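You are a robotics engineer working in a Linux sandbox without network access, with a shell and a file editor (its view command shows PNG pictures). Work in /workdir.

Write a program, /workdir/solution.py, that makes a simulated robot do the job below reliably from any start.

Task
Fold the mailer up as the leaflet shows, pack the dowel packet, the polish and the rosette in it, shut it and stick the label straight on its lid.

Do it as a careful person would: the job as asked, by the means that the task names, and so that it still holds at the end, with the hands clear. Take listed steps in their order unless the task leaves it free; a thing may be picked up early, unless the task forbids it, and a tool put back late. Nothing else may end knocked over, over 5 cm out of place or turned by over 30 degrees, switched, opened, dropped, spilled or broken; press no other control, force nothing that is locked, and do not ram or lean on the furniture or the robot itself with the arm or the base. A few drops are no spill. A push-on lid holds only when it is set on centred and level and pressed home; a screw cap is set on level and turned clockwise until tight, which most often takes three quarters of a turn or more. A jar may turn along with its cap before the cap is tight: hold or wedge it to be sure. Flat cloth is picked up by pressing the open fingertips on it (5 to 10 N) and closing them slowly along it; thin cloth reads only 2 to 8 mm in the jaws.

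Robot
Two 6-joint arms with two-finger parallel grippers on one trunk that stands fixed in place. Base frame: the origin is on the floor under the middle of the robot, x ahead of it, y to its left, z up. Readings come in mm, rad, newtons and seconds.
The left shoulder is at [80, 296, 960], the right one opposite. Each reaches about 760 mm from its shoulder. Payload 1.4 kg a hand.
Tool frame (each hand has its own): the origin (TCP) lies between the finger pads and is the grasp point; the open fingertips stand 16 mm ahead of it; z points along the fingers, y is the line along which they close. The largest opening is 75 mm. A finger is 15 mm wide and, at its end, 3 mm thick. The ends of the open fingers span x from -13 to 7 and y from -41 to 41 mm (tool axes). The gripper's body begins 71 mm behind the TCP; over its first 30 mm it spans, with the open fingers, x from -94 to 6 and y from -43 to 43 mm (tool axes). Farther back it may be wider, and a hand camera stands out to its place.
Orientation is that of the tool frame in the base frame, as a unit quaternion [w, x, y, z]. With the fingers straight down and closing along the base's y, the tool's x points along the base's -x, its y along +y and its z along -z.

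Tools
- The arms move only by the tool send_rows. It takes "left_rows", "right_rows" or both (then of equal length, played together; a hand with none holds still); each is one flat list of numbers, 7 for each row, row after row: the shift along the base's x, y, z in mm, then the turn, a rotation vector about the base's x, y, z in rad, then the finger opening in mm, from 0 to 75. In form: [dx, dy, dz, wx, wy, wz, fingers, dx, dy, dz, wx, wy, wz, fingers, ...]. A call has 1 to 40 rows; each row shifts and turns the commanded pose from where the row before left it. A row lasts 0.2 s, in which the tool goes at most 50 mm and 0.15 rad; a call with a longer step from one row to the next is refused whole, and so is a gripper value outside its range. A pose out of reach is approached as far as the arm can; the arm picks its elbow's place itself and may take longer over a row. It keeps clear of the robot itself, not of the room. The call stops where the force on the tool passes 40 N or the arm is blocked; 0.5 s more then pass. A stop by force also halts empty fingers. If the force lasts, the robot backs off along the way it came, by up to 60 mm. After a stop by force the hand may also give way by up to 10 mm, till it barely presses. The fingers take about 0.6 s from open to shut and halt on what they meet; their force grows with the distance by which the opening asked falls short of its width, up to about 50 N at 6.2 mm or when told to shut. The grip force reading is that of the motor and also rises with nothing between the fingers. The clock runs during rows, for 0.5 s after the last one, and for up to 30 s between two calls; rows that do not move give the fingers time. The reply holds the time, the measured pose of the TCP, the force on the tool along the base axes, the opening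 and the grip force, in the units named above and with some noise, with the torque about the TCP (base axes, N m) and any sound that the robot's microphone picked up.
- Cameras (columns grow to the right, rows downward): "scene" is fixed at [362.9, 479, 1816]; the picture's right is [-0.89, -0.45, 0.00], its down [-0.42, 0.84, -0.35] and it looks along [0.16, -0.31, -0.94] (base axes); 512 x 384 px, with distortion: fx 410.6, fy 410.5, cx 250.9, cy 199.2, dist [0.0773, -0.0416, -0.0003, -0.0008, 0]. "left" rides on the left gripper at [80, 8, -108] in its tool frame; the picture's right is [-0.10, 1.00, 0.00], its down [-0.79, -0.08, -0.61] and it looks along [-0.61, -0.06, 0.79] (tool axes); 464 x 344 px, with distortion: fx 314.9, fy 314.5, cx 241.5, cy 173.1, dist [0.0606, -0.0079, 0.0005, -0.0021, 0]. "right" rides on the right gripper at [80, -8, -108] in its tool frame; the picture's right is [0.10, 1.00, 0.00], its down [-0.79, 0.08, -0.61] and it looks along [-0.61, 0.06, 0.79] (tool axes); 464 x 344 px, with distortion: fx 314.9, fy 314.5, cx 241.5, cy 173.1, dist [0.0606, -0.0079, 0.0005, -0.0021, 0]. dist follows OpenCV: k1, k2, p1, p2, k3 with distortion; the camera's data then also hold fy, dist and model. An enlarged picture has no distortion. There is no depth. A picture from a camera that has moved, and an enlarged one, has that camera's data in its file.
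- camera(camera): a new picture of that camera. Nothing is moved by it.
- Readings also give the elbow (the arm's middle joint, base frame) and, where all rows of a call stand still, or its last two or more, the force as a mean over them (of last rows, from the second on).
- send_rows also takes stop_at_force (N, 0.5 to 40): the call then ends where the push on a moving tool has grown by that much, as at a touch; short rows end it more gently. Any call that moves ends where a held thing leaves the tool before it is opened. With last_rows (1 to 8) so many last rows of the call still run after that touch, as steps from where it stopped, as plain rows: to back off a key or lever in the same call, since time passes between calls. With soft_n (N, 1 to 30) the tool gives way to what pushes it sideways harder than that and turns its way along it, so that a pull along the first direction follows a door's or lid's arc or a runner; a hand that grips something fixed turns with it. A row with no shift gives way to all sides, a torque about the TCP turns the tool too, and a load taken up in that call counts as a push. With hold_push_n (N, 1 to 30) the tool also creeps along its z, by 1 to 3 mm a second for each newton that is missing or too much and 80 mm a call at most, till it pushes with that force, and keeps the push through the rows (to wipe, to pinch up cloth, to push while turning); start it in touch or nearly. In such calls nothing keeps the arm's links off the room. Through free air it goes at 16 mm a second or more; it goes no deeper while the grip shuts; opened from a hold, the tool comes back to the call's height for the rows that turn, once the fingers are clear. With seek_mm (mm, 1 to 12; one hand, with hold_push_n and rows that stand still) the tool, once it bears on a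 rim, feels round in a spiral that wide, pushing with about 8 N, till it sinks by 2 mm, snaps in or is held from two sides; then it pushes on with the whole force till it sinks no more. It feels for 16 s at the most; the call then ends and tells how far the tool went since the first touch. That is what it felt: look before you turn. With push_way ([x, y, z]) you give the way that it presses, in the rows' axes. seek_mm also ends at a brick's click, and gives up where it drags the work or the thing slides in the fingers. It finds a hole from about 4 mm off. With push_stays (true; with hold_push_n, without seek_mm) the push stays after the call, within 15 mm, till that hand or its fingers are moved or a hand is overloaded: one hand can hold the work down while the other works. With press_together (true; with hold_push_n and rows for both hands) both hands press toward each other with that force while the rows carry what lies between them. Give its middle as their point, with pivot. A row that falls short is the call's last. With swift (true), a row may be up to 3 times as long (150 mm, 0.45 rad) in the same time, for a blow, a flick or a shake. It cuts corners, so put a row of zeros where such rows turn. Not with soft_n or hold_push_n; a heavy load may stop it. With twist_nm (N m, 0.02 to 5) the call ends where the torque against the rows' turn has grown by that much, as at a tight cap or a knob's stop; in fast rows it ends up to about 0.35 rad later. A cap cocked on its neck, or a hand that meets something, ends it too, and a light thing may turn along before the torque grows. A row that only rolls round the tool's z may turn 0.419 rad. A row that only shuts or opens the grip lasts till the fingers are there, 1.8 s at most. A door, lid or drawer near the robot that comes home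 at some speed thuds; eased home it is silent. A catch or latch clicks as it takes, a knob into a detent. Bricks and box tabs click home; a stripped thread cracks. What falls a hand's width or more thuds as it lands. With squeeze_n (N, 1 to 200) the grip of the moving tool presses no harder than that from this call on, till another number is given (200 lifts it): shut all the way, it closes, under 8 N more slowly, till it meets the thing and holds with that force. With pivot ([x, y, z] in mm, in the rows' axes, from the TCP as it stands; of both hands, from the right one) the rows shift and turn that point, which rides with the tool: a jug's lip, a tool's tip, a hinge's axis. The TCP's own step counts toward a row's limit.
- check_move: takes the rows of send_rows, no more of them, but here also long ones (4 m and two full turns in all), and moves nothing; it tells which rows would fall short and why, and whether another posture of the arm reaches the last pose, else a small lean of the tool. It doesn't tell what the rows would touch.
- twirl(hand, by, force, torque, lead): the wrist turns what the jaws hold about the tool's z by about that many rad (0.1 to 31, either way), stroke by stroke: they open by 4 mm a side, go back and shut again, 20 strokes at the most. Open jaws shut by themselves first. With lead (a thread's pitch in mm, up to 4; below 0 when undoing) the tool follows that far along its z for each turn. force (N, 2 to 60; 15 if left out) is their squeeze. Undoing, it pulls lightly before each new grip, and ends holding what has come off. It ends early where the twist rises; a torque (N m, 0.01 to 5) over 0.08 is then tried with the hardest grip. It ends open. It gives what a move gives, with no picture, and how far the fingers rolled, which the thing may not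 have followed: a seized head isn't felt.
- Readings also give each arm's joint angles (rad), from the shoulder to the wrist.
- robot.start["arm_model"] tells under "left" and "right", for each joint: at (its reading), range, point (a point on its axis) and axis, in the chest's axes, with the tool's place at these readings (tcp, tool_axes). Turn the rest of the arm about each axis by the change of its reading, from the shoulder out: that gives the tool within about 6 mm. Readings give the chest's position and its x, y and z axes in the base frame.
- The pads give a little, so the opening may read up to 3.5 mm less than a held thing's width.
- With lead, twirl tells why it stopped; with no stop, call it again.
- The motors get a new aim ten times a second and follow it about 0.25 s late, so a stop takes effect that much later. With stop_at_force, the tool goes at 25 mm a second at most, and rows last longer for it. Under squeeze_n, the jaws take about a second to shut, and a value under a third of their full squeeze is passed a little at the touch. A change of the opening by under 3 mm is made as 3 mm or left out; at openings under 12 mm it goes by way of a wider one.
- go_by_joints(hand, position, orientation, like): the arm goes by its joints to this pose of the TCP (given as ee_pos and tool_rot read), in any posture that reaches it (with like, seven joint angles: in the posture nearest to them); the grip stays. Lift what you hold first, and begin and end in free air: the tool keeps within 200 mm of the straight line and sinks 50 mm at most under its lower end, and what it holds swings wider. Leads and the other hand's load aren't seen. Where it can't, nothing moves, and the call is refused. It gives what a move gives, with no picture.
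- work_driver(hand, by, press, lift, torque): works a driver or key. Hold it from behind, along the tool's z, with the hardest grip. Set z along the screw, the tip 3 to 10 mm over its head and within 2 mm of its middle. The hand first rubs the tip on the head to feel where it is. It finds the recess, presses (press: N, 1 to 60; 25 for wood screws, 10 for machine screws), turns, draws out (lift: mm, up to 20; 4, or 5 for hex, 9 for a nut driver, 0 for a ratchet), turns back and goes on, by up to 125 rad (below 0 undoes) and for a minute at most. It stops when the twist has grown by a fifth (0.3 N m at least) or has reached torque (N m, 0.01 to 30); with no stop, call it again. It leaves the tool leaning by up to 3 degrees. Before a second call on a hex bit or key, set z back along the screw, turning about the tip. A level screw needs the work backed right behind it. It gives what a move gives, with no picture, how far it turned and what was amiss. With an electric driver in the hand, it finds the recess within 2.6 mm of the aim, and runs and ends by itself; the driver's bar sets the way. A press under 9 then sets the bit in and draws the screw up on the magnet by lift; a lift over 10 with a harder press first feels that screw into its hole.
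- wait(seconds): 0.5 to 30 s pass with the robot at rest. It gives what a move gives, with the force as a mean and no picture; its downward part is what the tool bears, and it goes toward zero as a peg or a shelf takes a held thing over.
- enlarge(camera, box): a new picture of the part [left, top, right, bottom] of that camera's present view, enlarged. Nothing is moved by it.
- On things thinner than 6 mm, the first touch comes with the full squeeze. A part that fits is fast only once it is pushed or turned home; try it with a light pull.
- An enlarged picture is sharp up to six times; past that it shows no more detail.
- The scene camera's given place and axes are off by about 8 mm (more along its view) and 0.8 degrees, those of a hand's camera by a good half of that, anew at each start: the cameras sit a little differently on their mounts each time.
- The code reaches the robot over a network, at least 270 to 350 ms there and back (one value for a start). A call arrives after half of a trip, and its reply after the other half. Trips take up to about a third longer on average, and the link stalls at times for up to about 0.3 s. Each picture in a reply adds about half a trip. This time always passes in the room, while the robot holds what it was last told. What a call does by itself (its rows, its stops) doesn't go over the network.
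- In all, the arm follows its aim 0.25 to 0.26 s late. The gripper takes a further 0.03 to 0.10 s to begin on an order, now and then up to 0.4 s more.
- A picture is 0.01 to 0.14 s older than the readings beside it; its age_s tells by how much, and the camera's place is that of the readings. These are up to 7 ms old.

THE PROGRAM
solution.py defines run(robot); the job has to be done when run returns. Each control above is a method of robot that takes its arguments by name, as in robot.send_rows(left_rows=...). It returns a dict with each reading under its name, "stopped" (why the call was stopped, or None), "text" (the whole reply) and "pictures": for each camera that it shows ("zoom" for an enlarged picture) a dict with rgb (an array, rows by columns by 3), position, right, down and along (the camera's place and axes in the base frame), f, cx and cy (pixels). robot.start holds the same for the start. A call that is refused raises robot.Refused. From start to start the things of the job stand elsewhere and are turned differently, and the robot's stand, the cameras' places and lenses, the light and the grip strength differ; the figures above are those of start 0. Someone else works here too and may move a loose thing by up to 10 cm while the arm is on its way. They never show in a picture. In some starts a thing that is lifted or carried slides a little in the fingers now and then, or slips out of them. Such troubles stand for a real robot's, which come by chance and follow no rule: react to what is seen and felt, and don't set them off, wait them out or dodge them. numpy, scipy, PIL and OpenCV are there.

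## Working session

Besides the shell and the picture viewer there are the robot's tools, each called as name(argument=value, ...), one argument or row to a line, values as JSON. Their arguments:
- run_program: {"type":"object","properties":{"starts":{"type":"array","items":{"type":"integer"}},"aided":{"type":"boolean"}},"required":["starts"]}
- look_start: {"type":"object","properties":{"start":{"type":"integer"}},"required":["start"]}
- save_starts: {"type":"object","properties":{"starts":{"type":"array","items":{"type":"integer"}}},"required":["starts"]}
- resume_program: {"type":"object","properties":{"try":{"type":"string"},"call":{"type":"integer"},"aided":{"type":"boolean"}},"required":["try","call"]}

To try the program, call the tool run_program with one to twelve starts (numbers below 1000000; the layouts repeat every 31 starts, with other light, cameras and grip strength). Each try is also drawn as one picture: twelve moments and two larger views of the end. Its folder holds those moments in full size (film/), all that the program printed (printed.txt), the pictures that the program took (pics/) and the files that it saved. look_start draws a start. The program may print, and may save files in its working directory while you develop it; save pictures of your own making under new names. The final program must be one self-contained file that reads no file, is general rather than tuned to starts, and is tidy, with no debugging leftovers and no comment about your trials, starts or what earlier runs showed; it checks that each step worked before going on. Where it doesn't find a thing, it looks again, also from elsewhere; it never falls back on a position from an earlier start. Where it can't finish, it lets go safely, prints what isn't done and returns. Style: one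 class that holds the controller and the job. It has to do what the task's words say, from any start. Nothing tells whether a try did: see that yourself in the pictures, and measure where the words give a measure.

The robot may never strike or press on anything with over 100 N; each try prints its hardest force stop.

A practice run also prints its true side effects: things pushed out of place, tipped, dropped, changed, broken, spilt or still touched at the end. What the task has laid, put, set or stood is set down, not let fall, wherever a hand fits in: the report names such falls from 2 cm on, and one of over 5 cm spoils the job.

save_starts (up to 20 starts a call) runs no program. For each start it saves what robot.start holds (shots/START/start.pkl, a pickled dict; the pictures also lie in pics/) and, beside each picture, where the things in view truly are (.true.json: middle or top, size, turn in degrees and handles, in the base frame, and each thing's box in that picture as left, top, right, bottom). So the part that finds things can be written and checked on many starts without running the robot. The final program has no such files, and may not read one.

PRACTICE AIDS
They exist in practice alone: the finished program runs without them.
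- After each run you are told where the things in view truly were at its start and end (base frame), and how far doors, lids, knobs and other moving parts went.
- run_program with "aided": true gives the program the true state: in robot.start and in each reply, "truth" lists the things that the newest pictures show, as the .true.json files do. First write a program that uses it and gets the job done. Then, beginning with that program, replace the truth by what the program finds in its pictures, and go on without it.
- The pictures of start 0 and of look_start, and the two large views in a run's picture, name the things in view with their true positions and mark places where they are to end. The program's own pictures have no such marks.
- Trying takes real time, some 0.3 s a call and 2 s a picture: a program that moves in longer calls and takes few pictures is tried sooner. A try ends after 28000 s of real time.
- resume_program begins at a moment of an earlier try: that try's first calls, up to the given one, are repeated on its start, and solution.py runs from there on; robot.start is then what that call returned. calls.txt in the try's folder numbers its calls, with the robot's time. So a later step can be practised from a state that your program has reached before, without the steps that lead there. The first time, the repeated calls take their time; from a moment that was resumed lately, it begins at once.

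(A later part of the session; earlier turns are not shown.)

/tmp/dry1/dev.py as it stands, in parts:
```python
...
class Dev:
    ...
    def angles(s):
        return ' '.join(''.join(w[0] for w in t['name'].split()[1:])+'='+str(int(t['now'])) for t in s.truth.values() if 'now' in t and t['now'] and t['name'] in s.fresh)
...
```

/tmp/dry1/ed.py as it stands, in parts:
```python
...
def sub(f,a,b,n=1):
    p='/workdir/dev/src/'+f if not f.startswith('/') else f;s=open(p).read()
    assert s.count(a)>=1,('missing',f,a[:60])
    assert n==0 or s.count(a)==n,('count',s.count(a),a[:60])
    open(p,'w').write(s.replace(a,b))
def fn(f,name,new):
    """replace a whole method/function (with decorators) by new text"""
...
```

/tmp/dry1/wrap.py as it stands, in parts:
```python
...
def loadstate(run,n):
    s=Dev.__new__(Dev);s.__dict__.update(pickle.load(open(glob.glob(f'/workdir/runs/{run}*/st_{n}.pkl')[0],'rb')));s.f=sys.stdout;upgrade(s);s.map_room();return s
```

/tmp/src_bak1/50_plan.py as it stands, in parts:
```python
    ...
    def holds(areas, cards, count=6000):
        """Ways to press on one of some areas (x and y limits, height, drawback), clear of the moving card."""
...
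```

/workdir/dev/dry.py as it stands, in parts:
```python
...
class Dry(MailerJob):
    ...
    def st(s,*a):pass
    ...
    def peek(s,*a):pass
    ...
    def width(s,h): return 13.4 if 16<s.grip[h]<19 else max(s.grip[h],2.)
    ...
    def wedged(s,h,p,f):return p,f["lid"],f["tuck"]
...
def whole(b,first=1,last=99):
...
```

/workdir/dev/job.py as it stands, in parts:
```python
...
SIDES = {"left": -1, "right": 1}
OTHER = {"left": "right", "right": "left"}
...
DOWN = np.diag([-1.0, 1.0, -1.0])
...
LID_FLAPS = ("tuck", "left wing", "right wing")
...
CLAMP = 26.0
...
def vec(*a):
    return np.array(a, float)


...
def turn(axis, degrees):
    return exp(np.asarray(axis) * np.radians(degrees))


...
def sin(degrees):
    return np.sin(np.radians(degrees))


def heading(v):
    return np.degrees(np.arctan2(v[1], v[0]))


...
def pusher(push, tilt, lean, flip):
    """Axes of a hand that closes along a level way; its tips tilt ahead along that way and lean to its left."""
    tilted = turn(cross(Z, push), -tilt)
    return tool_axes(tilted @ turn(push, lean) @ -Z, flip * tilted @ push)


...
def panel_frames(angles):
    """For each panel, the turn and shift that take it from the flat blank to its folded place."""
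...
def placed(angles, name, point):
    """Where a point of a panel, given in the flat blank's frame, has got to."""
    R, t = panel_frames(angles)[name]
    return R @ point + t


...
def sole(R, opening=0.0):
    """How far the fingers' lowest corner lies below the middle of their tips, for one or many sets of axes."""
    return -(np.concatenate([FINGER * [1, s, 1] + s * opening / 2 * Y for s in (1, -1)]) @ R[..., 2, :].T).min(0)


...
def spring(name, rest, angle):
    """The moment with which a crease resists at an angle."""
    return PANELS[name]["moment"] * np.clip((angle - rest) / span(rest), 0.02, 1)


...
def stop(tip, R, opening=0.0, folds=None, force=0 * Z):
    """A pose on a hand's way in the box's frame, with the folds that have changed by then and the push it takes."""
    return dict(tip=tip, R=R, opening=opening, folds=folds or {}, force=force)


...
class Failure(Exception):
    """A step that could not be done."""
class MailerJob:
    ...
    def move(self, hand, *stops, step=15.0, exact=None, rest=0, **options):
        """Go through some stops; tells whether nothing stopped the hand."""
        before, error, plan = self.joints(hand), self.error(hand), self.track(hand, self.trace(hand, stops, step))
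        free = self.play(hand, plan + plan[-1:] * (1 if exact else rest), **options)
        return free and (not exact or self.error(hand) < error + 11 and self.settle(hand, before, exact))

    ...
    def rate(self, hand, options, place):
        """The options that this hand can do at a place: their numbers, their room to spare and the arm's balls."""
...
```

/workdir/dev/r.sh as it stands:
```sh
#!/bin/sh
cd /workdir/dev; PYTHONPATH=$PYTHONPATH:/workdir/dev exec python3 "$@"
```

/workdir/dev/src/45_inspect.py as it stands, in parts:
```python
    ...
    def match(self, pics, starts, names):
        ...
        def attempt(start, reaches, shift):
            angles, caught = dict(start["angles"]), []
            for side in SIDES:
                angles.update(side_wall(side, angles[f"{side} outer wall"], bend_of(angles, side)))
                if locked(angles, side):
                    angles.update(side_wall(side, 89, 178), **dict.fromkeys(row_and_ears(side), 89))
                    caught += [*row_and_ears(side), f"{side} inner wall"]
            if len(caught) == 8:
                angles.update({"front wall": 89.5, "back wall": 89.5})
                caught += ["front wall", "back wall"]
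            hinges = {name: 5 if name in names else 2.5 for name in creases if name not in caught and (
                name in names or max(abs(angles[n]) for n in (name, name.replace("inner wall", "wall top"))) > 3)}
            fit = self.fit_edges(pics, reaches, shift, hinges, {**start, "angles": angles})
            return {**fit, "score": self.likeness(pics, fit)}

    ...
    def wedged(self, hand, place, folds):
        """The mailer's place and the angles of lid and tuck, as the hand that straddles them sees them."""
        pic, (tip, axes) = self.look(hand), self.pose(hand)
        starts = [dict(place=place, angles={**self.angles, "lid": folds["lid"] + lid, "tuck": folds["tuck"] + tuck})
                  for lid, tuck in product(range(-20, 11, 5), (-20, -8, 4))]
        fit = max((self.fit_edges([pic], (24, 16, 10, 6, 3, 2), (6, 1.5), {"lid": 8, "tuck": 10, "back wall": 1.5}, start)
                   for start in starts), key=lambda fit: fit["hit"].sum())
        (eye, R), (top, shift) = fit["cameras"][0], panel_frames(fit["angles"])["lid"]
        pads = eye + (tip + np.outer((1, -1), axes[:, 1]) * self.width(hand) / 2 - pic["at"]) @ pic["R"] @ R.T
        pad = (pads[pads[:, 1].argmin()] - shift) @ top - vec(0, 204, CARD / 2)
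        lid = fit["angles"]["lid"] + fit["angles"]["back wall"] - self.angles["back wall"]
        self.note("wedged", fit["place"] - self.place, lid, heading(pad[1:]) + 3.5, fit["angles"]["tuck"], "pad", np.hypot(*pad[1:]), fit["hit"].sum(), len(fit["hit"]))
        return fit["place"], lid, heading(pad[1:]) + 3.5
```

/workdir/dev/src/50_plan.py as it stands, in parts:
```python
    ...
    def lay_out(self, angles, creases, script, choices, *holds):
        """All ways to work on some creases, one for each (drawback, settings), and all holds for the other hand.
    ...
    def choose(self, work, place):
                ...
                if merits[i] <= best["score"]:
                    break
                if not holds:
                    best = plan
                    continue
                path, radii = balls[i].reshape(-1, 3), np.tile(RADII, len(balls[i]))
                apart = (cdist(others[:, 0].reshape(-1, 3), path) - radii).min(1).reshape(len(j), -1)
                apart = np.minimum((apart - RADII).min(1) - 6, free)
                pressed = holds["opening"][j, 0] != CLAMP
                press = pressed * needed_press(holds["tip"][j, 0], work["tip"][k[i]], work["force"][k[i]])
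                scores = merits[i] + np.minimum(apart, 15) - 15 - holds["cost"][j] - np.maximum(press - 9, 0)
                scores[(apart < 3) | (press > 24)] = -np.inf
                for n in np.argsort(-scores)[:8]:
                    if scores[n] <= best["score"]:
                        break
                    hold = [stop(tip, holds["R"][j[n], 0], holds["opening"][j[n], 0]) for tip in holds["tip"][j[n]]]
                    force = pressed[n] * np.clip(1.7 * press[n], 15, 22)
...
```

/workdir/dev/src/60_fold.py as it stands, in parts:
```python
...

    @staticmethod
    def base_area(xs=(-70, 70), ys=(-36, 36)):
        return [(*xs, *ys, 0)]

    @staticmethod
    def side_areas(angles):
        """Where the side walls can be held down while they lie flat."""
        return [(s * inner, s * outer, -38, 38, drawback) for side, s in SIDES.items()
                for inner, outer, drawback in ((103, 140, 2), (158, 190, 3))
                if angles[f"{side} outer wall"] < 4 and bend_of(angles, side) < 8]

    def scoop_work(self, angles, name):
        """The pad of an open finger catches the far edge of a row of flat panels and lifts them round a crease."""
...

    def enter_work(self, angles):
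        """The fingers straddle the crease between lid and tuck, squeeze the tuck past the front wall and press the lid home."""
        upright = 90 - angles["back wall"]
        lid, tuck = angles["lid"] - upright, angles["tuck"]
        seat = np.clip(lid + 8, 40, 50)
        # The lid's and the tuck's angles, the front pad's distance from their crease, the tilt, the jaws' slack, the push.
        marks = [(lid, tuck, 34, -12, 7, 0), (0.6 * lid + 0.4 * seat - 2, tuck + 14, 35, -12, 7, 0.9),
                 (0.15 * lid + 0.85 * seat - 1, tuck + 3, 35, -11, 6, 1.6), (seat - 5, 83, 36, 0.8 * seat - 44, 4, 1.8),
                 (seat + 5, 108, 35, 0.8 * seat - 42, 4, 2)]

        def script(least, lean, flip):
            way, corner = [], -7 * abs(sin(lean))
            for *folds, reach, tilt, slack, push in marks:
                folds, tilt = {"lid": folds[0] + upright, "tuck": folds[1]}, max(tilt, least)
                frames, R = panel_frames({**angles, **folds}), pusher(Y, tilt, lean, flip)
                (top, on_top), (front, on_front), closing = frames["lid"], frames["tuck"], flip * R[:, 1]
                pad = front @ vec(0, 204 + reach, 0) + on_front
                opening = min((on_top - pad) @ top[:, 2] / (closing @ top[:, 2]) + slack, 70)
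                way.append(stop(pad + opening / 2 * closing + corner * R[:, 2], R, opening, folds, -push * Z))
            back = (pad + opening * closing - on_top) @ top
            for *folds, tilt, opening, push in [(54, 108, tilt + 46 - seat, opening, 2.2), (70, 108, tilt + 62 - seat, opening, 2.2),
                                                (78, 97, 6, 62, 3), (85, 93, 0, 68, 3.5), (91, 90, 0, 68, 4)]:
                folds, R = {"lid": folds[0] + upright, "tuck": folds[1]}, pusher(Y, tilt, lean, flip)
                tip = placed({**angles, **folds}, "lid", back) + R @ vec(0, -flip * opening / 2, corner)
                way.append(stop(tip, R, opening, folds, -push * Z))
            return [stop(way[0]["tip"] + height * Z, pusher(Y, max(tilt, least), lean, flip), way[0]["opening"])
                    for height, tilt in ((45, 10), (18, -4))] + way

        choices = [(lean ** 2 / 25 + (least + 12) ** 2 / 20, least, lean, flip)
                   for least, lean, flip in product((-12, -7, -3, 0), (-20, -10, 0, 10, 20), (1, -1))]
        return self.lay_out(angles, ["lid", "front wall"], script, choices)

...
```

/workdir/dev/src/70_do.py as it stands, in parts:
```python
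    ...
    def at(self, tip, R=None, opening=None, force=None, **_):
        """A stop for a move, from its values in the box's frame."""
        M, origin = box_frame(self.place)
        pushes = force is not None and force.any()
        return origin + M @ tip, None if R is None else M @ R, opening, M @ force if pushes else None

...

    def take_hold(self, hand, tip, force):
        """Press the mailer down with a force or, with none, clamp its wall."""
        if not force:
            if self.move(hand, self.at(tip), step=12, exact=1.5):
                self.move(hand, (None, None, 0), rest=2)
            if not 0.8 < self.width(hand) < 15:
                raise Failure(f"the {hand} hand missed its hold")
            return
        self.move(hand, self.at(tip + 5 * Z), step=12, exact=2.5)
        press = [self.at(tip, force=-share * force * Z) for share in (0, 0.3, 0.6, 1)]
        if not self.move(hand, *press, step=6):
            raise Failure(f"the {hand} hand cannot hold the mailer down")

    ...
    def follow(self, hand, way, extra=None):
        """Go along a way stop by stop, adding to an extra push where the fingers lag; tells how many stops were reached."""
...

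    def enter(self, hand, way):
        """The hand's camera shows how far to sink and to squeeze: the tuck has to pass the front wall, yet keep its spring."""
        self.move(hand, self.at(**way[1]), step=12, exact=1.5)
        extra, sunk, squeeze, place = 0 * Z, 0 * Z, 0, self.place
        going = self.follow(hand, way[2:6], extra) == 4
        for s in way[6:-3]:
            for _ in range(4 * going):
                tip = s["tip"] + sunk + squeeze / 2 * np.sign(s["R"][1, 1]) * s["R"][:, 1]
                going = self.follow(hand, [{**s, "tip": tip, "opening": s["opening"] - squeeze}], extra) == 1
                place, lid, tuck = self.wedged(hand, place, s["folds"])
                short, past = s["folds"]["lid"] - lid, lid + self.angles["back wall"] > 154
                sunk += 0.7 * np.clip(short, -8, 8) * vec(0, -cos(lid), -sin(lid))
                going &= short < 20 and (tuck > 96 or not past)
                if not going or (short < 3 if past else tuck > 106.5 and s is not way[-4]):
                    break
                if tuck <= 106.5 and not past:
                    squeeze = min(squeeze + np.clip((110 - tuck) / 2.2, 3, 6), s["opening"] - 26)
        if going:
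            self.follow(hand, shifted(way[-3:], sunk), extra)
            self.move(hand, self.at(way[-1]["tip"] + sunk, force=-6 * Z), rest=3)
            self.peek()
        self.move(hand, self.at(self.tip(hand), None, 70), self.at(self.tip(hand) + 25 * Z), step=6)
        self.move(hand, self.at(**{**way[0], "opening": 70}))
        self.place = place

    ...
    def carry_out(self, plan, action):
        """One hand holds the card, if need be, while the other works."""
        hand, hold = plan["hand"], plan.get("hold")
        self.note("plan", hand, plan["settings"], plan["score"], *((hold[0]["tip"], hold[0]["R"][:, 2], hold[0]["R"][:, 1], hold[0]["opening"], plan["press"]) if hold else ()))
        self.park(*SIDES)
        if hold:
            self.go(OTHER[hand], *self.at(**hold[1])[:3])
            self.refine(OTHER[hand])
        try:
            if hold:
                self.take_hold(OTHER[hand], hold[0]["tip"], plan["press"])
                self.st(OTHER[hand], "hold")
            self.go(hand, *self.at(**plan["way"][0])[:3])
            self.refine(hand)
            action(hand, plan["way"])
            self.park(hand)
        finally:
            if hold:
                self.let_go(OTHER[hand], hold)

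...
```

```bash
cd /workdir/dev; cat ed.py; cat > /tmp/e1.py <<'E'
from ed import *
fn('60_fold.py','enter_work','''    def enter_work(self, angles):
        """With the mailer propped, the fingers straddle the tuck's crease, squeeze it past the front wall and press the lid home."""
        lid, tuck = angles["lid"], angles["tuck"]
        seat = np.clip(lid + 12, 40, 50)
        # The lid's and the tuck's angles, the front pad's distance from their crease, the tilt, the jaws' slack, the push.
        marks = [(lid, tuck, 29.5, 0, 2, 0, 0), ((lid + seat) / 2, tuck + 31, 33, 0, 5.3, 1.1, -2.1),
                 (seat + 4, 65, 38.5, 2, 0.4, -0.6, -1.2), (seat + 5.5, 108, 33.5, seat - 2, 3.8, 0.7, -2.7),
                 *((angle, 108, 33.5, angle - 1.5, 3.8, -0.5, -3.4) for angle in (seat / 2 + 32, 58, 68))]

        def script(across, least, most, lean, flip):
            way, corner = [], -7 * abs(sin(lean))
            for *folds, reach, tilt, slack, ahead, up in marks:
                folds, R = dict(zip(("lid", "tuck"), folds)), pusher(Y, np.clip(tilt, least, most), lean, flip)
                frames, closing = panel_frames({**angles, **folds}), flip * R[:, 1]
                (top, on_top), (front, on_front) = frames["lid"], frames["tuck"]
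                pad = front @ vec(across, 204 + reach, 0) + on_front
                opening = min((on_top - pad) @ top[:, 2] / (closing @ top[:, 2]) + slack, 73)
                way.append(stop(pad + opening / 2 * closing + corner * R[:, 2], R, opening, folds, vec(0, ahead, up)))
            back = (pad + opening * closing - on_top) @ top
            for *folds, tilt, opening, share in [(70, 103, 40, 48, 0.5), (78, 97, 28, 52, 1), (85, 93, 25, 52, 1), (91, 90, 25, 52, 1)]:
                folds, R = dict(zip(("lid", "tuck"), folds)), pusher(Y, tilt, lean, flip)
                tip = placed({**angles, **folds}, "lid", back + share * (vec(across, 184, 0) - back))
                way.append(stop(tip + R @ vec(0, -flip * opening / 2, corner), R, opening, folds, -3.4 * Z))
            return [stop(way[0]["tip"] + height * Z, pusher(Y, max(tilt, least), lean, flip), way[0]["opening"])
                    for height, tilt in ((45, 12), (18, 0))] + way

        choices = [(lean ** 2 / 40 + least / 2 + (70 - most) / 2, 0, least, most, lean, flip)
                   for least, most, lean, flip in product((0, 10), (70, 62, 55), (-20, -10, 0, 10, 20), (1, -1))]
        return self.lay_out(angles, ["lid", "front wall"], script, choices, self.props())
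''')
sub('50_plan.py','''    @staticmethod
    def clear_of(''','''    @staticmethod
    def props(count=4000):
        """Ways to stand the shut fingers against the back wall, so that they nudge the mailer ahead; and their level."""
        x, z, *angles = np.random.default_rng(1).uniform((-45, 30, -60, -65, -180), (45, 46, -12, 65, 180), (count, 5)).T
        Rs = Rotation.from_euler("XYZ", np.transpose(angles), degrees=True).as_matrix() @ DOWN
        corner = sole(turn(X, 90) @ Rs)
        tips = np.c_[x, 50 + corner, z]
        return dict(tip=np.stack([tips, tips + 14 * Y - 35 * Rs[..., 2]], 1), R=np.stack([Rs, Rs], 1),
                    opening=np.zeros((count, 2)), cost=np.abs(x) / 8 + corner / 4), 58

    @staticmethod
    def clear_of(''',1)
sub('50_plan.py','''pressed = holds["opening"][j, 0] != CLAMP''','''pressed = holds["tip"][j, 0, 2] < 25''',1)
fn('70_do.py','take_hold','''    def take_hold(self, hand, hold, force):
        """Press the mailer down with a force or, with none, clamp it or prop it."""
        tip = hold["tip"]
        if force:
            self.move(hand, self.at(tip + 5 * Z), step=12, exact=2.5)
            if not self.move(hand, *(self.at(tip, force=-share * force * Z) for share in (0, 0.3, 0.6, 1)), step=6):
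                raise Failure(f"the {hand} hand cannot hold the mailer down")
        elif hold["opening"] == CLAMP:
            if self.move(hand, self.at(tip), step=12, exact=1.5):
                self.move(hand, (None, None, 0), rest=2)
            if not 0.8 < self.width(hand) < 15:
                raise Failure(f"the {hand} hand missed its hold")
        else:
            self.move(hand, self.at(tip + 10 * Y), step=12, exact=1.5)
            self.move(hand, self.at(tip, force=-0.5 * Y), step=3, rest=2)
''')
sub('70_do.py','self.take_hold(OTHER[hand], hold[0]["tip"], plan["press"])','self.take_hold(OTHER[hand], hold[0], plan["press"])',1)
fn('70_do.py','enter','''    def enter(self, hand, way):
        """The hand's camera shows how far to sink and to squeeze: the tuck has to pass the front wall, yet keep its spring."""
        def trimmed(s):
            return {**s, "tip": s["tip"] + panel_frames({**self.angles, **s["folds"]})["lid"][0] @ trim}

        self.move(hand, self.at(**way[1]), step=12, exact=1.5)
        extra, trim, place, i = 0 * Z, 0 * Z, self.place, 5
        for _ in range(10 * (self.follow(hand, way[2:6], extra) == 4)):
            place, lid, tuck = self.wedged(hand, place, way[i]["folds"])
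            short = way[i]["folds"]["lid"] - lid
            if short > 22 or lid > 62 and tuck < 98:
                break
            if i == 8 and lid > 63:
                self.follow(hand, [trimmed(s) for s in way[9:]], extra)
                self.move(hand, self.at(trimmed(way[-1])["tip"], force=-6 * Z), rest=3)
                self.peek()
                break
            trim += 0, np.clip(tuck - 109, -12, 8) / 2, 0.6 * np.clip(short, -8, 8)
            trim[1], i = max(trim[1], -18), i + (i < 8 and tuck > 104.5)
            if not self.follow(hand, [trimmed(way[i])], extra):
                break
        self.move(hand, self.at(self.tip(hand), None, 70), self.at(self.tip(hand) + vec(0, -8, 25)), step=6)
        self.move(hand, self.at(**{**way[0], "opening": 70}))
''')
sub('45_inspect.py','''        return fit["place"], lid, heading(pad[1:]) + 3.5''','''        return (fit["place"], lid, heading(pad[1:]) + 3.5) if fit["hit"].mean() > 0.5 else (place, folds["lid"], folds["tuck"])''',1)
E
./r.sh /tmp/e1.py; sh build.sh; cat wrap.py; cat dry.py
```

```text
import re
def sub(f,a,b,n=1):
    p='/workdir/dev/src/'+f if not f.startswith('/') else f;s=open(p).read()
    assert s.count(a)>=1,('missing',f,a[:60])
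    assert n==0 or s.count(a)==n,('count',s.count(a),a[:60])
    open(p,'w').write(s.replace(a,b))
def fn(f,name,new):
    """replace a whole method/function (with decorators) by new text"""
    p='/workdir/dev/src/'+f;s=open(p).read()
    m=re.search(r'^( *)(@staticmethod\n *)?def '+name+r'\(',s,re.M);assert m,name
    ind=m.group(1);rest=s[m.end():]
    e=re.search(r'\n+(?='+(ind+r'(def |@|# -)' if ind else r'\S')+')',rest)
    end=m.end()+(e.start() if e else len(rest.rstrip('\n')))
    if not new.strip(): s=s[:m.start()].rstrip('\n')+s[end:]
    else: s=s[:m.start()]+new.strip('\n')+s[end:]
    open(p,'w').write(s)
def add(f,new):
    p='/workdir/dev/src/'+f;s=open(p).read() if __import__('os').path.exists(p) else ''
    open(p,'w').write(s.rstrip('\n')+('\n\n' if s else '\n')+new.strip('\n')+'\n')
import pickle,json,sys,os,time,traceback,glob,subprocess
from job import *
del run
def fmt(x):
    if isinstance(x,(np.ndarray,float,np.floating)): return np.round(x,1).tolist()
    return x
LOC={'mailer':(0,0),'mailer back wall':(0,78.2),'mailer front wall':(0,-77.8),'mailer lid':(0,154.4)}
for s_,n_ in((1,'right'),(-1,'left')):
    for k_,v_ in{'back ear':(112,76.7),'front ear':(112.2,-76.6),'inner wall':(178.8,0),'outer wall':(120,0),'wall top':(149.8,0),'lid wing':(101,155.4)}.items():LOC[f'mailer {n_} {k_}']=(s_*v_[0],v_[1])
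def truepose(T):
    T=[t for t in T if t['name'] in LOC and t['centre'][2]<743]
    a=np.array([complex(*LOC[t['name']]) for t in T]);b=np.array([complex(*t['centre'][:2]) for t in T])
    z=((b-b.mean())*np.conj(a-a.mean())).sum();z/=abs(z);o=b.mean()-z*a.mean();return vec(o.real,o.imag,np.degrees(np.angle(z)))
STD={'time','chest position','chest axes'}|{h+'_'+k for h in SIDES for k in('ee_pos','tool_rot','wrist_force','moment','gripper_width','grip_force','joint angles','elbow')}
def short(n): return ''.join(w[0] for w in n.split())
def pname(t): return t['name'][7:].replace('lid wing','wing').replace('lid tuck','tuck').replace('tuck flap','tuck')
def upgrade(s):
    for k,v in dict(away=['right','left'],corrected={h:0*Z for h in SIDES},best=dict(s.angles),tries=Counter(),clicks=0,packed={},carried={}).items(): s.__dict__.setdefault(k,v)
class Dev(MailerJob):
    def __init__(s,robot,resume=None):
        f=open('log.txt','w')
        if resume:
            s.__dict__.update(pickle.load(open(glob.glob(f'/workdir/runs/{resume[0]}*/st_{resume[1]}.pkl')[0],'rb')));s.robot=robot
            if s.feeder is None: s.feeder=np.zeros((0,3))
            s.map_room();upgrade(s)
            if 'friction' not in s.__dict__: s.friction={h:FRICTION.copy() for h in SIDES};s.doubt={h:np.diag(DOUBT**2) for h in SIDES}
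        else:
            s.n=0;s.truth={};s.fresh=[];super().__init__(robot);s.upd(robot.start)
        s.f=f;s.keep=True
    def upd(s,r):
        if r.get('truth'): s.fresh=[t['name'] for t in r['truth']]
        for t in r.get('truth') or []: s.truth[t['name']]=t
    def say(s,*a): print(f'[{s.n}]',*map(fmt,a),file=s.f,flush=True)
    note=say
    def mark(s,name=''):
        pickle.dump({k:v for k,v in s.__dict__.items() if k not in('robot','f','room')},open(f'st_{s.n}.pkl','wb'));s.say('MARK',name,'t',s.now['time'])
    def call(s,name,**k):
        if s.now['time']>getattr(s,'cap',1e9): raise TimeoutError('cap')
        before={h:s.joints(h) for h in SIDES};r=super().call(name,**k);s.n+=1;s.upd(r)
        if name=='send_rows' and getattr(s,'verbose',0):
            for h in SIDES:
                if h+'_rows' in k:
                    D=lambda a:' '.join(f'{v:5.2f}' for v in np.degrees(a));q=s.joints(h);M,o=box_frame(s.place)
                    s.say(h[0],len(k[h+'_rows'])//7,'dq',D(q-before[h]),'| lag',D(s.command[h]-q),'| e',D(s.aim[h]-s.links(h)),'| w',D(s.friction[h]),(s.pose(h)[0]-s.goal(h)[0])@M)
        if r.get('stopped'): s.say('STOPPED',r['stopped'])
        for l in r['text'].split('\n'):
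            if name=='send_rows' and l.split(':')[0] not in STD and 'joints allow' not in l and 'mean force' not in l and 'stops so far' not in l and 'stopped in' not in l: s.say('TEXT',l[:300])
        return r
    def force(s,h): return np.array(s.now[h+"_wrist_force"],float)
    def look(s,hand=None,box=None):
        pic=super().look(hand,box)
        if s.keep:
            name=f"p{s.n:04d}{(hand or 's')[0]}"
            cv2.imwrite(name+'.png',pic['rgb'][:,:,::-1])
            d={k:v for k,v in pic.items() if k not in('rgb','warmth','light','hidden')}
            d.update(hidden=cv2.imencode('.png',pic['hidden'])[1],truth={n:s.truth[n] for n in s.fresh},place=s.place,angles=dict(s.angles),poses={h:(*s.pose(h),s.width(h),s.links(h)) for h in SIDES})
            pickle.dump(d,open(name+'.pic','wb'))
        return pic
    def tang(s):
        return ' '.join(short(pname(t))+'='+str(int(t['now'])) for t in s.truth.values() if t.get('now') and t['name'] in s.fresh)
    def take_truth(s):
        for t in s.truth.values():
            if 'now' in t and pname(t) in s.angles and t['name'] in s.fresh: s.angles[pname(t)]=float(t['now'])
    def st(s,h,tag=''):
        p,R=s.pose(h);g,G=s.goal(h);M,o=box_frame(s.place)
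        s.say(tag,h[0],'tipM',(p-o)@M,'err',(p-g)@M,'rerr',np.degrees(np.linalg.norm(log(R@G.T))),'F',s.force(h)@M,'g',s.width(h))
    def tq(s,h,tag=''):
        q=s.joints(h);p,R,pts,ax=s.forward(h,q);J=np.vstack([cross(ax,p-pts).T/1000,ax.T]);t=-J.T@np.r_[s.force(h),s.now[h+'_moment']];lag=s.command[h]-q
        s.say(tag,h[0],'lag',np.degrees(lag),'tq',np.round(t,2).tolist(),'K',(t/lag).round().tolist(),'F',s.force(h))
    def W(s,p,R=None,g=None,F=None):
        M,o=box_frame(s.place)
        return (None if p is None else o+M@vec(*p),None if R is None else M@R,g,None if F is None else M@vec(*F))
    def snap(s,name='',p=(0,0,20),w=420):
        pic=s.zoom(s.W(p)[0],w);t=s.truth.get('mailer inside');s.say(name,s.tang(),'| in',t and (t.get('top'),t['yaw']));return pic
    def closeup(s,h):
        if getattr(s,'peeking',1): s.look(h,(170,110,310,215))
    def where(s,e): return [f.name for f in traceback.extract_tb(e.__traceback__)][1:]
    def go_on(s,first,last=99,cap=1e9,most=9):
        s.cap=s.now['time']+cap;s.most=most
        try:
            for name,step in list(s.steps().items())[first:last]:
                s.persist(step);s.mark('STEP '+name)
            s.park(*SIDES)
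        except Exception: s.say(traceback.format_exc())
    def begin(s,name):
        super().begin(name)
        if name in getattr(s,'stop_before',()): raise TimeoutError('stop before '+name)
        if s.tries[name]>getattr(s,'most',9): raise TimeoutError('tries '+name)
        s.watching=name in getattr(s,'watched',())
    def watch(s):
        if getattr(s,'watching',0): s.peek('')
    def peek(s,tag='peek'):
        if getattr(s,'peeking',1): s.snap(tag,w=520,p=(0,30,30))
    def check(s,*outcomes):
        t=time.process_time();s.inspect(*outcomes);s.say('seen',s.place,' '.join(f'{short(n)}={a:.0f}' for n,a in s.angles.items() if abs(a)>.5),'| true',s.tang(),s.tplace(),round(time.process_time()-t,1))
    def tplace(s):
        t=s.truth.get('mailer inside');m=s.truth.get('mailer');return t and (t.get('top') or t.get('centre'),t['yaw']),m and (m['centre'],m['yaw'])
def loadpic(f):
    d=pickle.load(open(f[:-4]+'.pic','rb'));d['rgb']=cv2.imread(f[:-4]+'.png')[:,:,::-1].copy();d['hidden']=cv2.imdecode(d['hidden'],0)
    rgb=cv2.GaussianBlur(d['rgb'].astype(np.float32),(0,0),.7);d['warmth']=1.25*rgb[...,0]-rgb[...,2];d['light']=100*np.log(rgb.mean(2)+20)
    return d
def loadstate(run,n):
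    s=Dev.__new__(Dev);s.__dict__.update(pickle.load(open(glob.glob(f'/workdir/runs/{run}*/st_{n}.pkl')[0],'rb')));s.f=sys.stdout;upgrade(s);s.map_room();return s

"""kinematic dry run"""
from off import *
class Dry(MailerJob):
    def __init__(s,b,quiet=True):
        s.__dict__.update(b.__dict__);s.__dict__.pop('note',0);s.quiet=quiet;s.rows=0;s.legs=0;s.w={h:0. for h in SIDES};s.lines=[]
    def note(s,*a):
        if not s.quiet: print('   ',*map(fmt,a),flush=True)
    say=note
    def mark(s,a=''):s.marked=a
    def st(s,*a):pass
    def watch(s):pass
    def closeup(s,*a):pass
    def peek(s,*a):pass
    def joints(s,h): return s.aim[h] if h in s.aim else super().joints(h)
    def links(s,h): return s.joints(h)
    def width(s,h): return 13.4 if 16<s.grip[h]<19 else max(s.grip[h],2.)
    def play(s,h,p,**k):
        s.grip[h]=p[-1][1];s.command[h]=p[-1][0];s.rows+=len(p)+5
        return True
    def learn_friction(s,*a):pass
    def look(s,*a):return dict(at=1e3*Z)
    def zoom(s,*a):pass
    def refine(s,*a):pass
    def locate(s,*a):return True
    def look_round(s):pass
    def check_unmoved(s):pass
    def search(s,h,find,near):
        return MailerJob.search(s,h,lambda p:1,near) and s.label
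    def find_things(s,p):return {k:{"match":1,**v} for k,v in s.things.items()}
    def find_label(s,*a):return None
    def held_label(s,*a):return ()
    def label_on_lid(s):s.check();return LABEL_SPOT,0
    def where(s,e): return [f.name for f in traceback.extract_tb(e.__traceback__)][1:]
    def wedged(s,h,p,f):return p,f["lid"],f["tuck"]
    def holding(s,*a):return s.grip['right']<1
    truth={}
    def check(s,*a):
        s.park(*SIDES);s.angles={**s.angles,**(a[0] if a else {})}
    def slide(s,*a): s.legs+=1;super().slide(*a)
    def carry_out(s,plan,action):
        s.lines.append(f"{plan['hand'][0]} {plan['score']:.0f}");super().carry_out(plan,action)
def whole(b,first=1,last=99):
    t=time.time()
    try:
        for name,step in list(b.steps().items())[first:last]:
            more=True
            while more:
                legs=b.legs;n=len(b.lines);b.marked=''
                more=step()
                if len(b.lines)>n: print(f'  {short(b.marked)}:{b.lines[-1]}',end='',flush=True)
                elif b.tries['slide']: print(f' @{b.legs-legs}{b.place.round().astype(int).tolist()}',end='',flush=True)
                if b.tries['slide']>3: raise Failure('slides')
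            print(f' <{short(name)}>',end='',flush=True)
    except Failure as e: print(' FAIL',e,traceback.format_exc() if not b.quiet else b.where(e),end='')
    print(f'  | {b.rows*.2:.0f}s cpu {time.time()-t:.0f}')
if __name__=='__main__':
    for a in sys.argv[1:]:
        print(a,end=' ')
        if ':' in a: r,n=a.split(':');whole(Dry(loadstate(r,int(n)),quiet=False))
        else: whole(Dry(world(int(a))))
```

```bash
cd /workdir/dev; cat > /tmp/e2.py <<'E'
from ed import *
sub('45_inspect.py','''                caught += ["front wall", "back wall"]
''','''                caught += ["front wall", "back wall"]
                if angles["lid"] > 30 and min(self.best[wing] for wing in LID_FLAPS[1:]) > 78:
                    angles.update(dict.fromkeys(LID_FLAPS[1:], 89))
                    caught += LID_FLAPS[1:]
''',1)
E
./r.sh /tmp/e2.py; sh build.sh; cat > /tmp/d1.py <<'E'
from dry import *
for st in(('083',1087),('085',1135)):
    b=Dry(loadstate(*st),quiet=False);b.tries.clear();b.tries['fold the tuck']=1
    print(b.place,{short(k):round(v) for k,v in b.angles.items()})
    if st[0]=='085': b.angles.update({'left wing':89,'right wing':89,'back wall':89.5})
    t=time.time();w=b.enter_work(b.angles);print(len(w['holds']['tip']),w['gap'].round(1)[:10],time.time()-t)
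    for h in SIDES: print(h,len(b.rate(h,w,b.place)[0]),len(b.rate(h,w['holds'],b.place)[0]))
    whole(b,5,9)
E
./r.sh /tmp/d1.py
```

```text
[ 403.42376906  104.22413149 -101.23330134] {'fw': 90, 'bw': 90, 'l': 9, 't': 48, 'lfe': 89, 'rfe': 89, 'lbe': 89, 'rbe': 89, 'lw': 89, 'rw': 93, 'low': 89, 'row': 89, 'lwt': 86, 'rwt': 86, 'liw': 92, 'riw': 92}
700 [7. 7. 7. 7. 7. 7. 7. 7. 7. 7.] 0.6371099948883057
left 26 0
right 0 29
    fold put the tuck in 2.5
    plan left (4.0, 0, 0, 62, 0, -1) 2.5 [-8.0, 56.9, 41.9] [-0.9, -0.3, -0.4] [-0.4, -0.1, 0.9] 0.0 0.0
  ptti:l 3 <stm>    label right (0.0, 1, [52, 0, -1]) 15.0 (array([ 582.80603027, -161.95866394,  815.        ]), np.float64(-150.14734077453613)) {'name': 'label', 'centre': [587.0, -159.0, 815.0], 'size': [60.0, 80.0, 0.0], 'yaw': -59.0, 'tilt': 0, 'foot_top_z': [815.0, 816.0]}
    near (array([ 582.80603027, -161.95866394,  815.        ]), np.float64(-150.14734077453613))
 <ttl> <liotl>    plan left (0.0, 1, 0, -1) 15.0
  :l 15 <pio>  | 209s cpu 1
[ 425.37163564   99.02481888 -100.85140648] {'fw': 90, 'bw': 90, 'l': 37, 't': 51, 'lfe': 89, 'rfe': 89, 'lbe': 89, 'rbe': 89, 'lw': 88, 'rw': 94, 'low': 89, 'row': 89, 'lwt': 86, 'rwt': 86, 'liw': 92, 'riw': 92}
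700 [7. 7. 7. 7. 7. 7. 7. 7. 7. 7.] 0.8884053230285645
left 37 0
right 6 30
    fold put the tuck in 8.4
    plan left (4.0, 0, 0, 62, 0, 1) 8.4 [-7.0, 56.9, 38.1] [-0.9, -0.2, -0.4] [-0.3, -0.5, 0.8] 0.0 0.0
  ptti:l 8 <stm>    label right (0.0, 1, [52, 0, -1]) 15.0 (array([ 582.80603027, -161.95866394,  815.        ]), np.float64(-150.14734077453613)) {'name': 'label', 'centre': [587.0, -159.0, 815.0], 'size': [60.0, 80.0, 0.0], 'yaw': -59.0, 'tilt': 0, 'foot_top_z': [815.0, 816.0]}
    near (array([ 582.80603027, -161.95866394,  815.        ]), np.float64(-150.14734077453613))
 <ttl> <liotl>    plan left (1.5, 1, 15, -1) 13.5
  :l 14 <pio>  | 212s cpu 2
```

```bash
cd /workdir; cat solution.py; cat dev/l.sh
```

```text
import sys; sys.path.insert(0,'/workdir/dev')
from wrap import *
def run(robot):
    b=Dev(robot,('083',1087));b.tries.clear();b.now=robot.start;b.tries['fold the tuck']=1
    b.watched=('put the tuck in',)
    b.go_on(5,9,cap=900,most=2)
#!/bin/sh
# usage: l.sh RUN FROM TO
for f in /workdir/runs/$1*; do
awk -F'[][]' -v a=${2:-0} -v b=${3:-99999} '$2>=a && $2<=b || $2==""' $f/log.txt | sed 's/[rl][bf]e=[0-9]* //g; s/fw=\(89\|90\) //g; s/[lr][wi][tw]=[0-9]* //g; s/[lr]ow=\(89\|90\) //g; s/rerr //; s/, /,/g' | cut -c1-${4:-200}
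done
```

resume_program(
  try="083_start20",
  call=1087,
  aided=true,
)

```text
start 20: the program ran to its end; ended at 3389 s after 122 calls; force stops 0; side effects: none; picture: runs/086_start20/film.png
truly, at the start (base frame, mm): mailer middle [453.0, 93.0, 741.0], turned -108.0 degrees; dowel packet middle [427.0, -198.0, 750.0], turned 113.0 degrees; mailer inside top [456.0, 92.0, 743.0], turned -108.0 degrees; polish middle [323.0, -365.0, 749.0], turned -75.0 degrees; rosette middle [418.0, -281.0, 749.0], turned 3.0 degrees; label middle [587.0, -159.0, 815.0], turned -59.0 degrees; mailer right front ear middle [346.0, 10.0, 741.0], turned to -0.0 degrees (shut 90.0, open 0.0); mailer front wall middle [378.0, 117.0, 741.0], turned to 0.0 degrees (shut 90.0, open 0.0); mailer right outer wall middle [416.0, -21.0, 741.0], turned to -0.0 degrees (shut 90.0, open 0.0); mailer right wall top middle [407.0, -49.0, 741.0], turned to -0.0 degrees (shut 90.0, open 0.0); mailer right inner wall middle [398.0, -77.0, 741.0], turned to 0.0 degrees (shut 90.0, open 0.0); mailer left front ear middle [413.0, 224.0, 741.0], turned to -0.0 degrees (shut 90.0, open 0.0); mailer right back ear middle [492.0, -37.0, 741.0], turned to 0.0 degrees (shut 90.0, open 0.0); mailer back wall middle [527.0, 70.0, 741.0], turned to -0.0 degrees (shut 90.0, open 0.0); mailer left outer wall middle [489.0, 208.0, 741.0], turned to -0.0 degrees (shut 90.0, open 0.0); label feeder middle [624.0, -137.0, 777.0], turned -59.0 degrees
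truly, at the end (base frame, mm): mailer middle [383.0, 101.0, 741.0], turned -98.0 degrees; dowel packet middle [427.0, -198.0, 750.0], turned 113.0 degrees; mailer inside top [387.0, 101.0, 743.0], turned -98.0 degrees; polish middle [323.0, -365.0, 749.0], turned -75.0 degrees; rosette middle [418.0, -281.0, 749.0], turned 3.0 degrees; label middle [587.0, -159.0, 815.0], turned -59.0 degrees; mailer tuck flap middle [355.0, 105.0, 874.0], turned to 63.8 degrees (shut 90.0, open 0.0); mailer left lid wing middle [401.0, 182.0, 826.0], turned to 88.8 degrees (shut 90.0, open 0.0); mailer lid middle [405.0, 98.0, 836.0], turned to 33.5 degrees (shut 90.0, open 0.0); mailer left wall top middle [396.0, 190.0, 795.0], turned to 89.9 degrees (shut 90.0, open 0.0); mailer front wall middle [332.0, 109.0, 768.0], turned to 90.6 degrees (shut 90.0, open 0.0); mailer right lid wing middle [377.0, 20.0, 826.0], turned to 93.0 degrees (shut 90.0, open 0.0); mailer left inner wall middle [395.0, 187.0, 769.0], turned to 89.3 degrees (shut 90.0, open 0.0); mailer left outer wall middle [396.0, 194.0, 768.0], turned to 89.5 degrees (shut 90.0, open 0.0); mailer right wall top middle [369.0, 12.0, 795.0], turned to 79.8 degrees (shut 90.0, open 0.0); mailer back wall middle [433.0, 94.0, 768.0], turned to 90.8 degrees (shut 90.0, open 0.0)
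truly, parts that move: mailer right front ear turns from 90 (shut) to 0 (open) degrees: -0 at the start, -0 to -0 on the way, -0 at the end; mailer front wall turns from 90 (shut) to 0 (open) degrees: 0 at the start, 0 to 90.8 on the way, 90.6 at the end; mailer right outer wall turns from 90 (shut) to 0 (open) degrees: -0 at the start, -0 to 89.6 on the way, 89.6 at the end; mailer right wall top turns from 90 (shut) to 0 (open) degrees: -0 at the start, -0 to 79.8 on the way, 79.8 at the end; mailer right inner wall turns from 90 (shut) to 0 (open) degrees: 0 at the start, 0 to 99.4 on the way, 99.3 at the end; mailer left front ear turns from 90 (shut) to 0 (open) degrees: -0 at the start, -0 to 89.4 on the way, 89.4 at the end; mailer right back ear turns from 90 (shut) to 0 (open) degrees: 0 at the start, 0 to 0 on the way, 0 at the end; mailer back wall turns from 90 (shut) to 0 (open) degrees: -0 at the start, -0 to 91.5 on the way, 90.8 at the end
```

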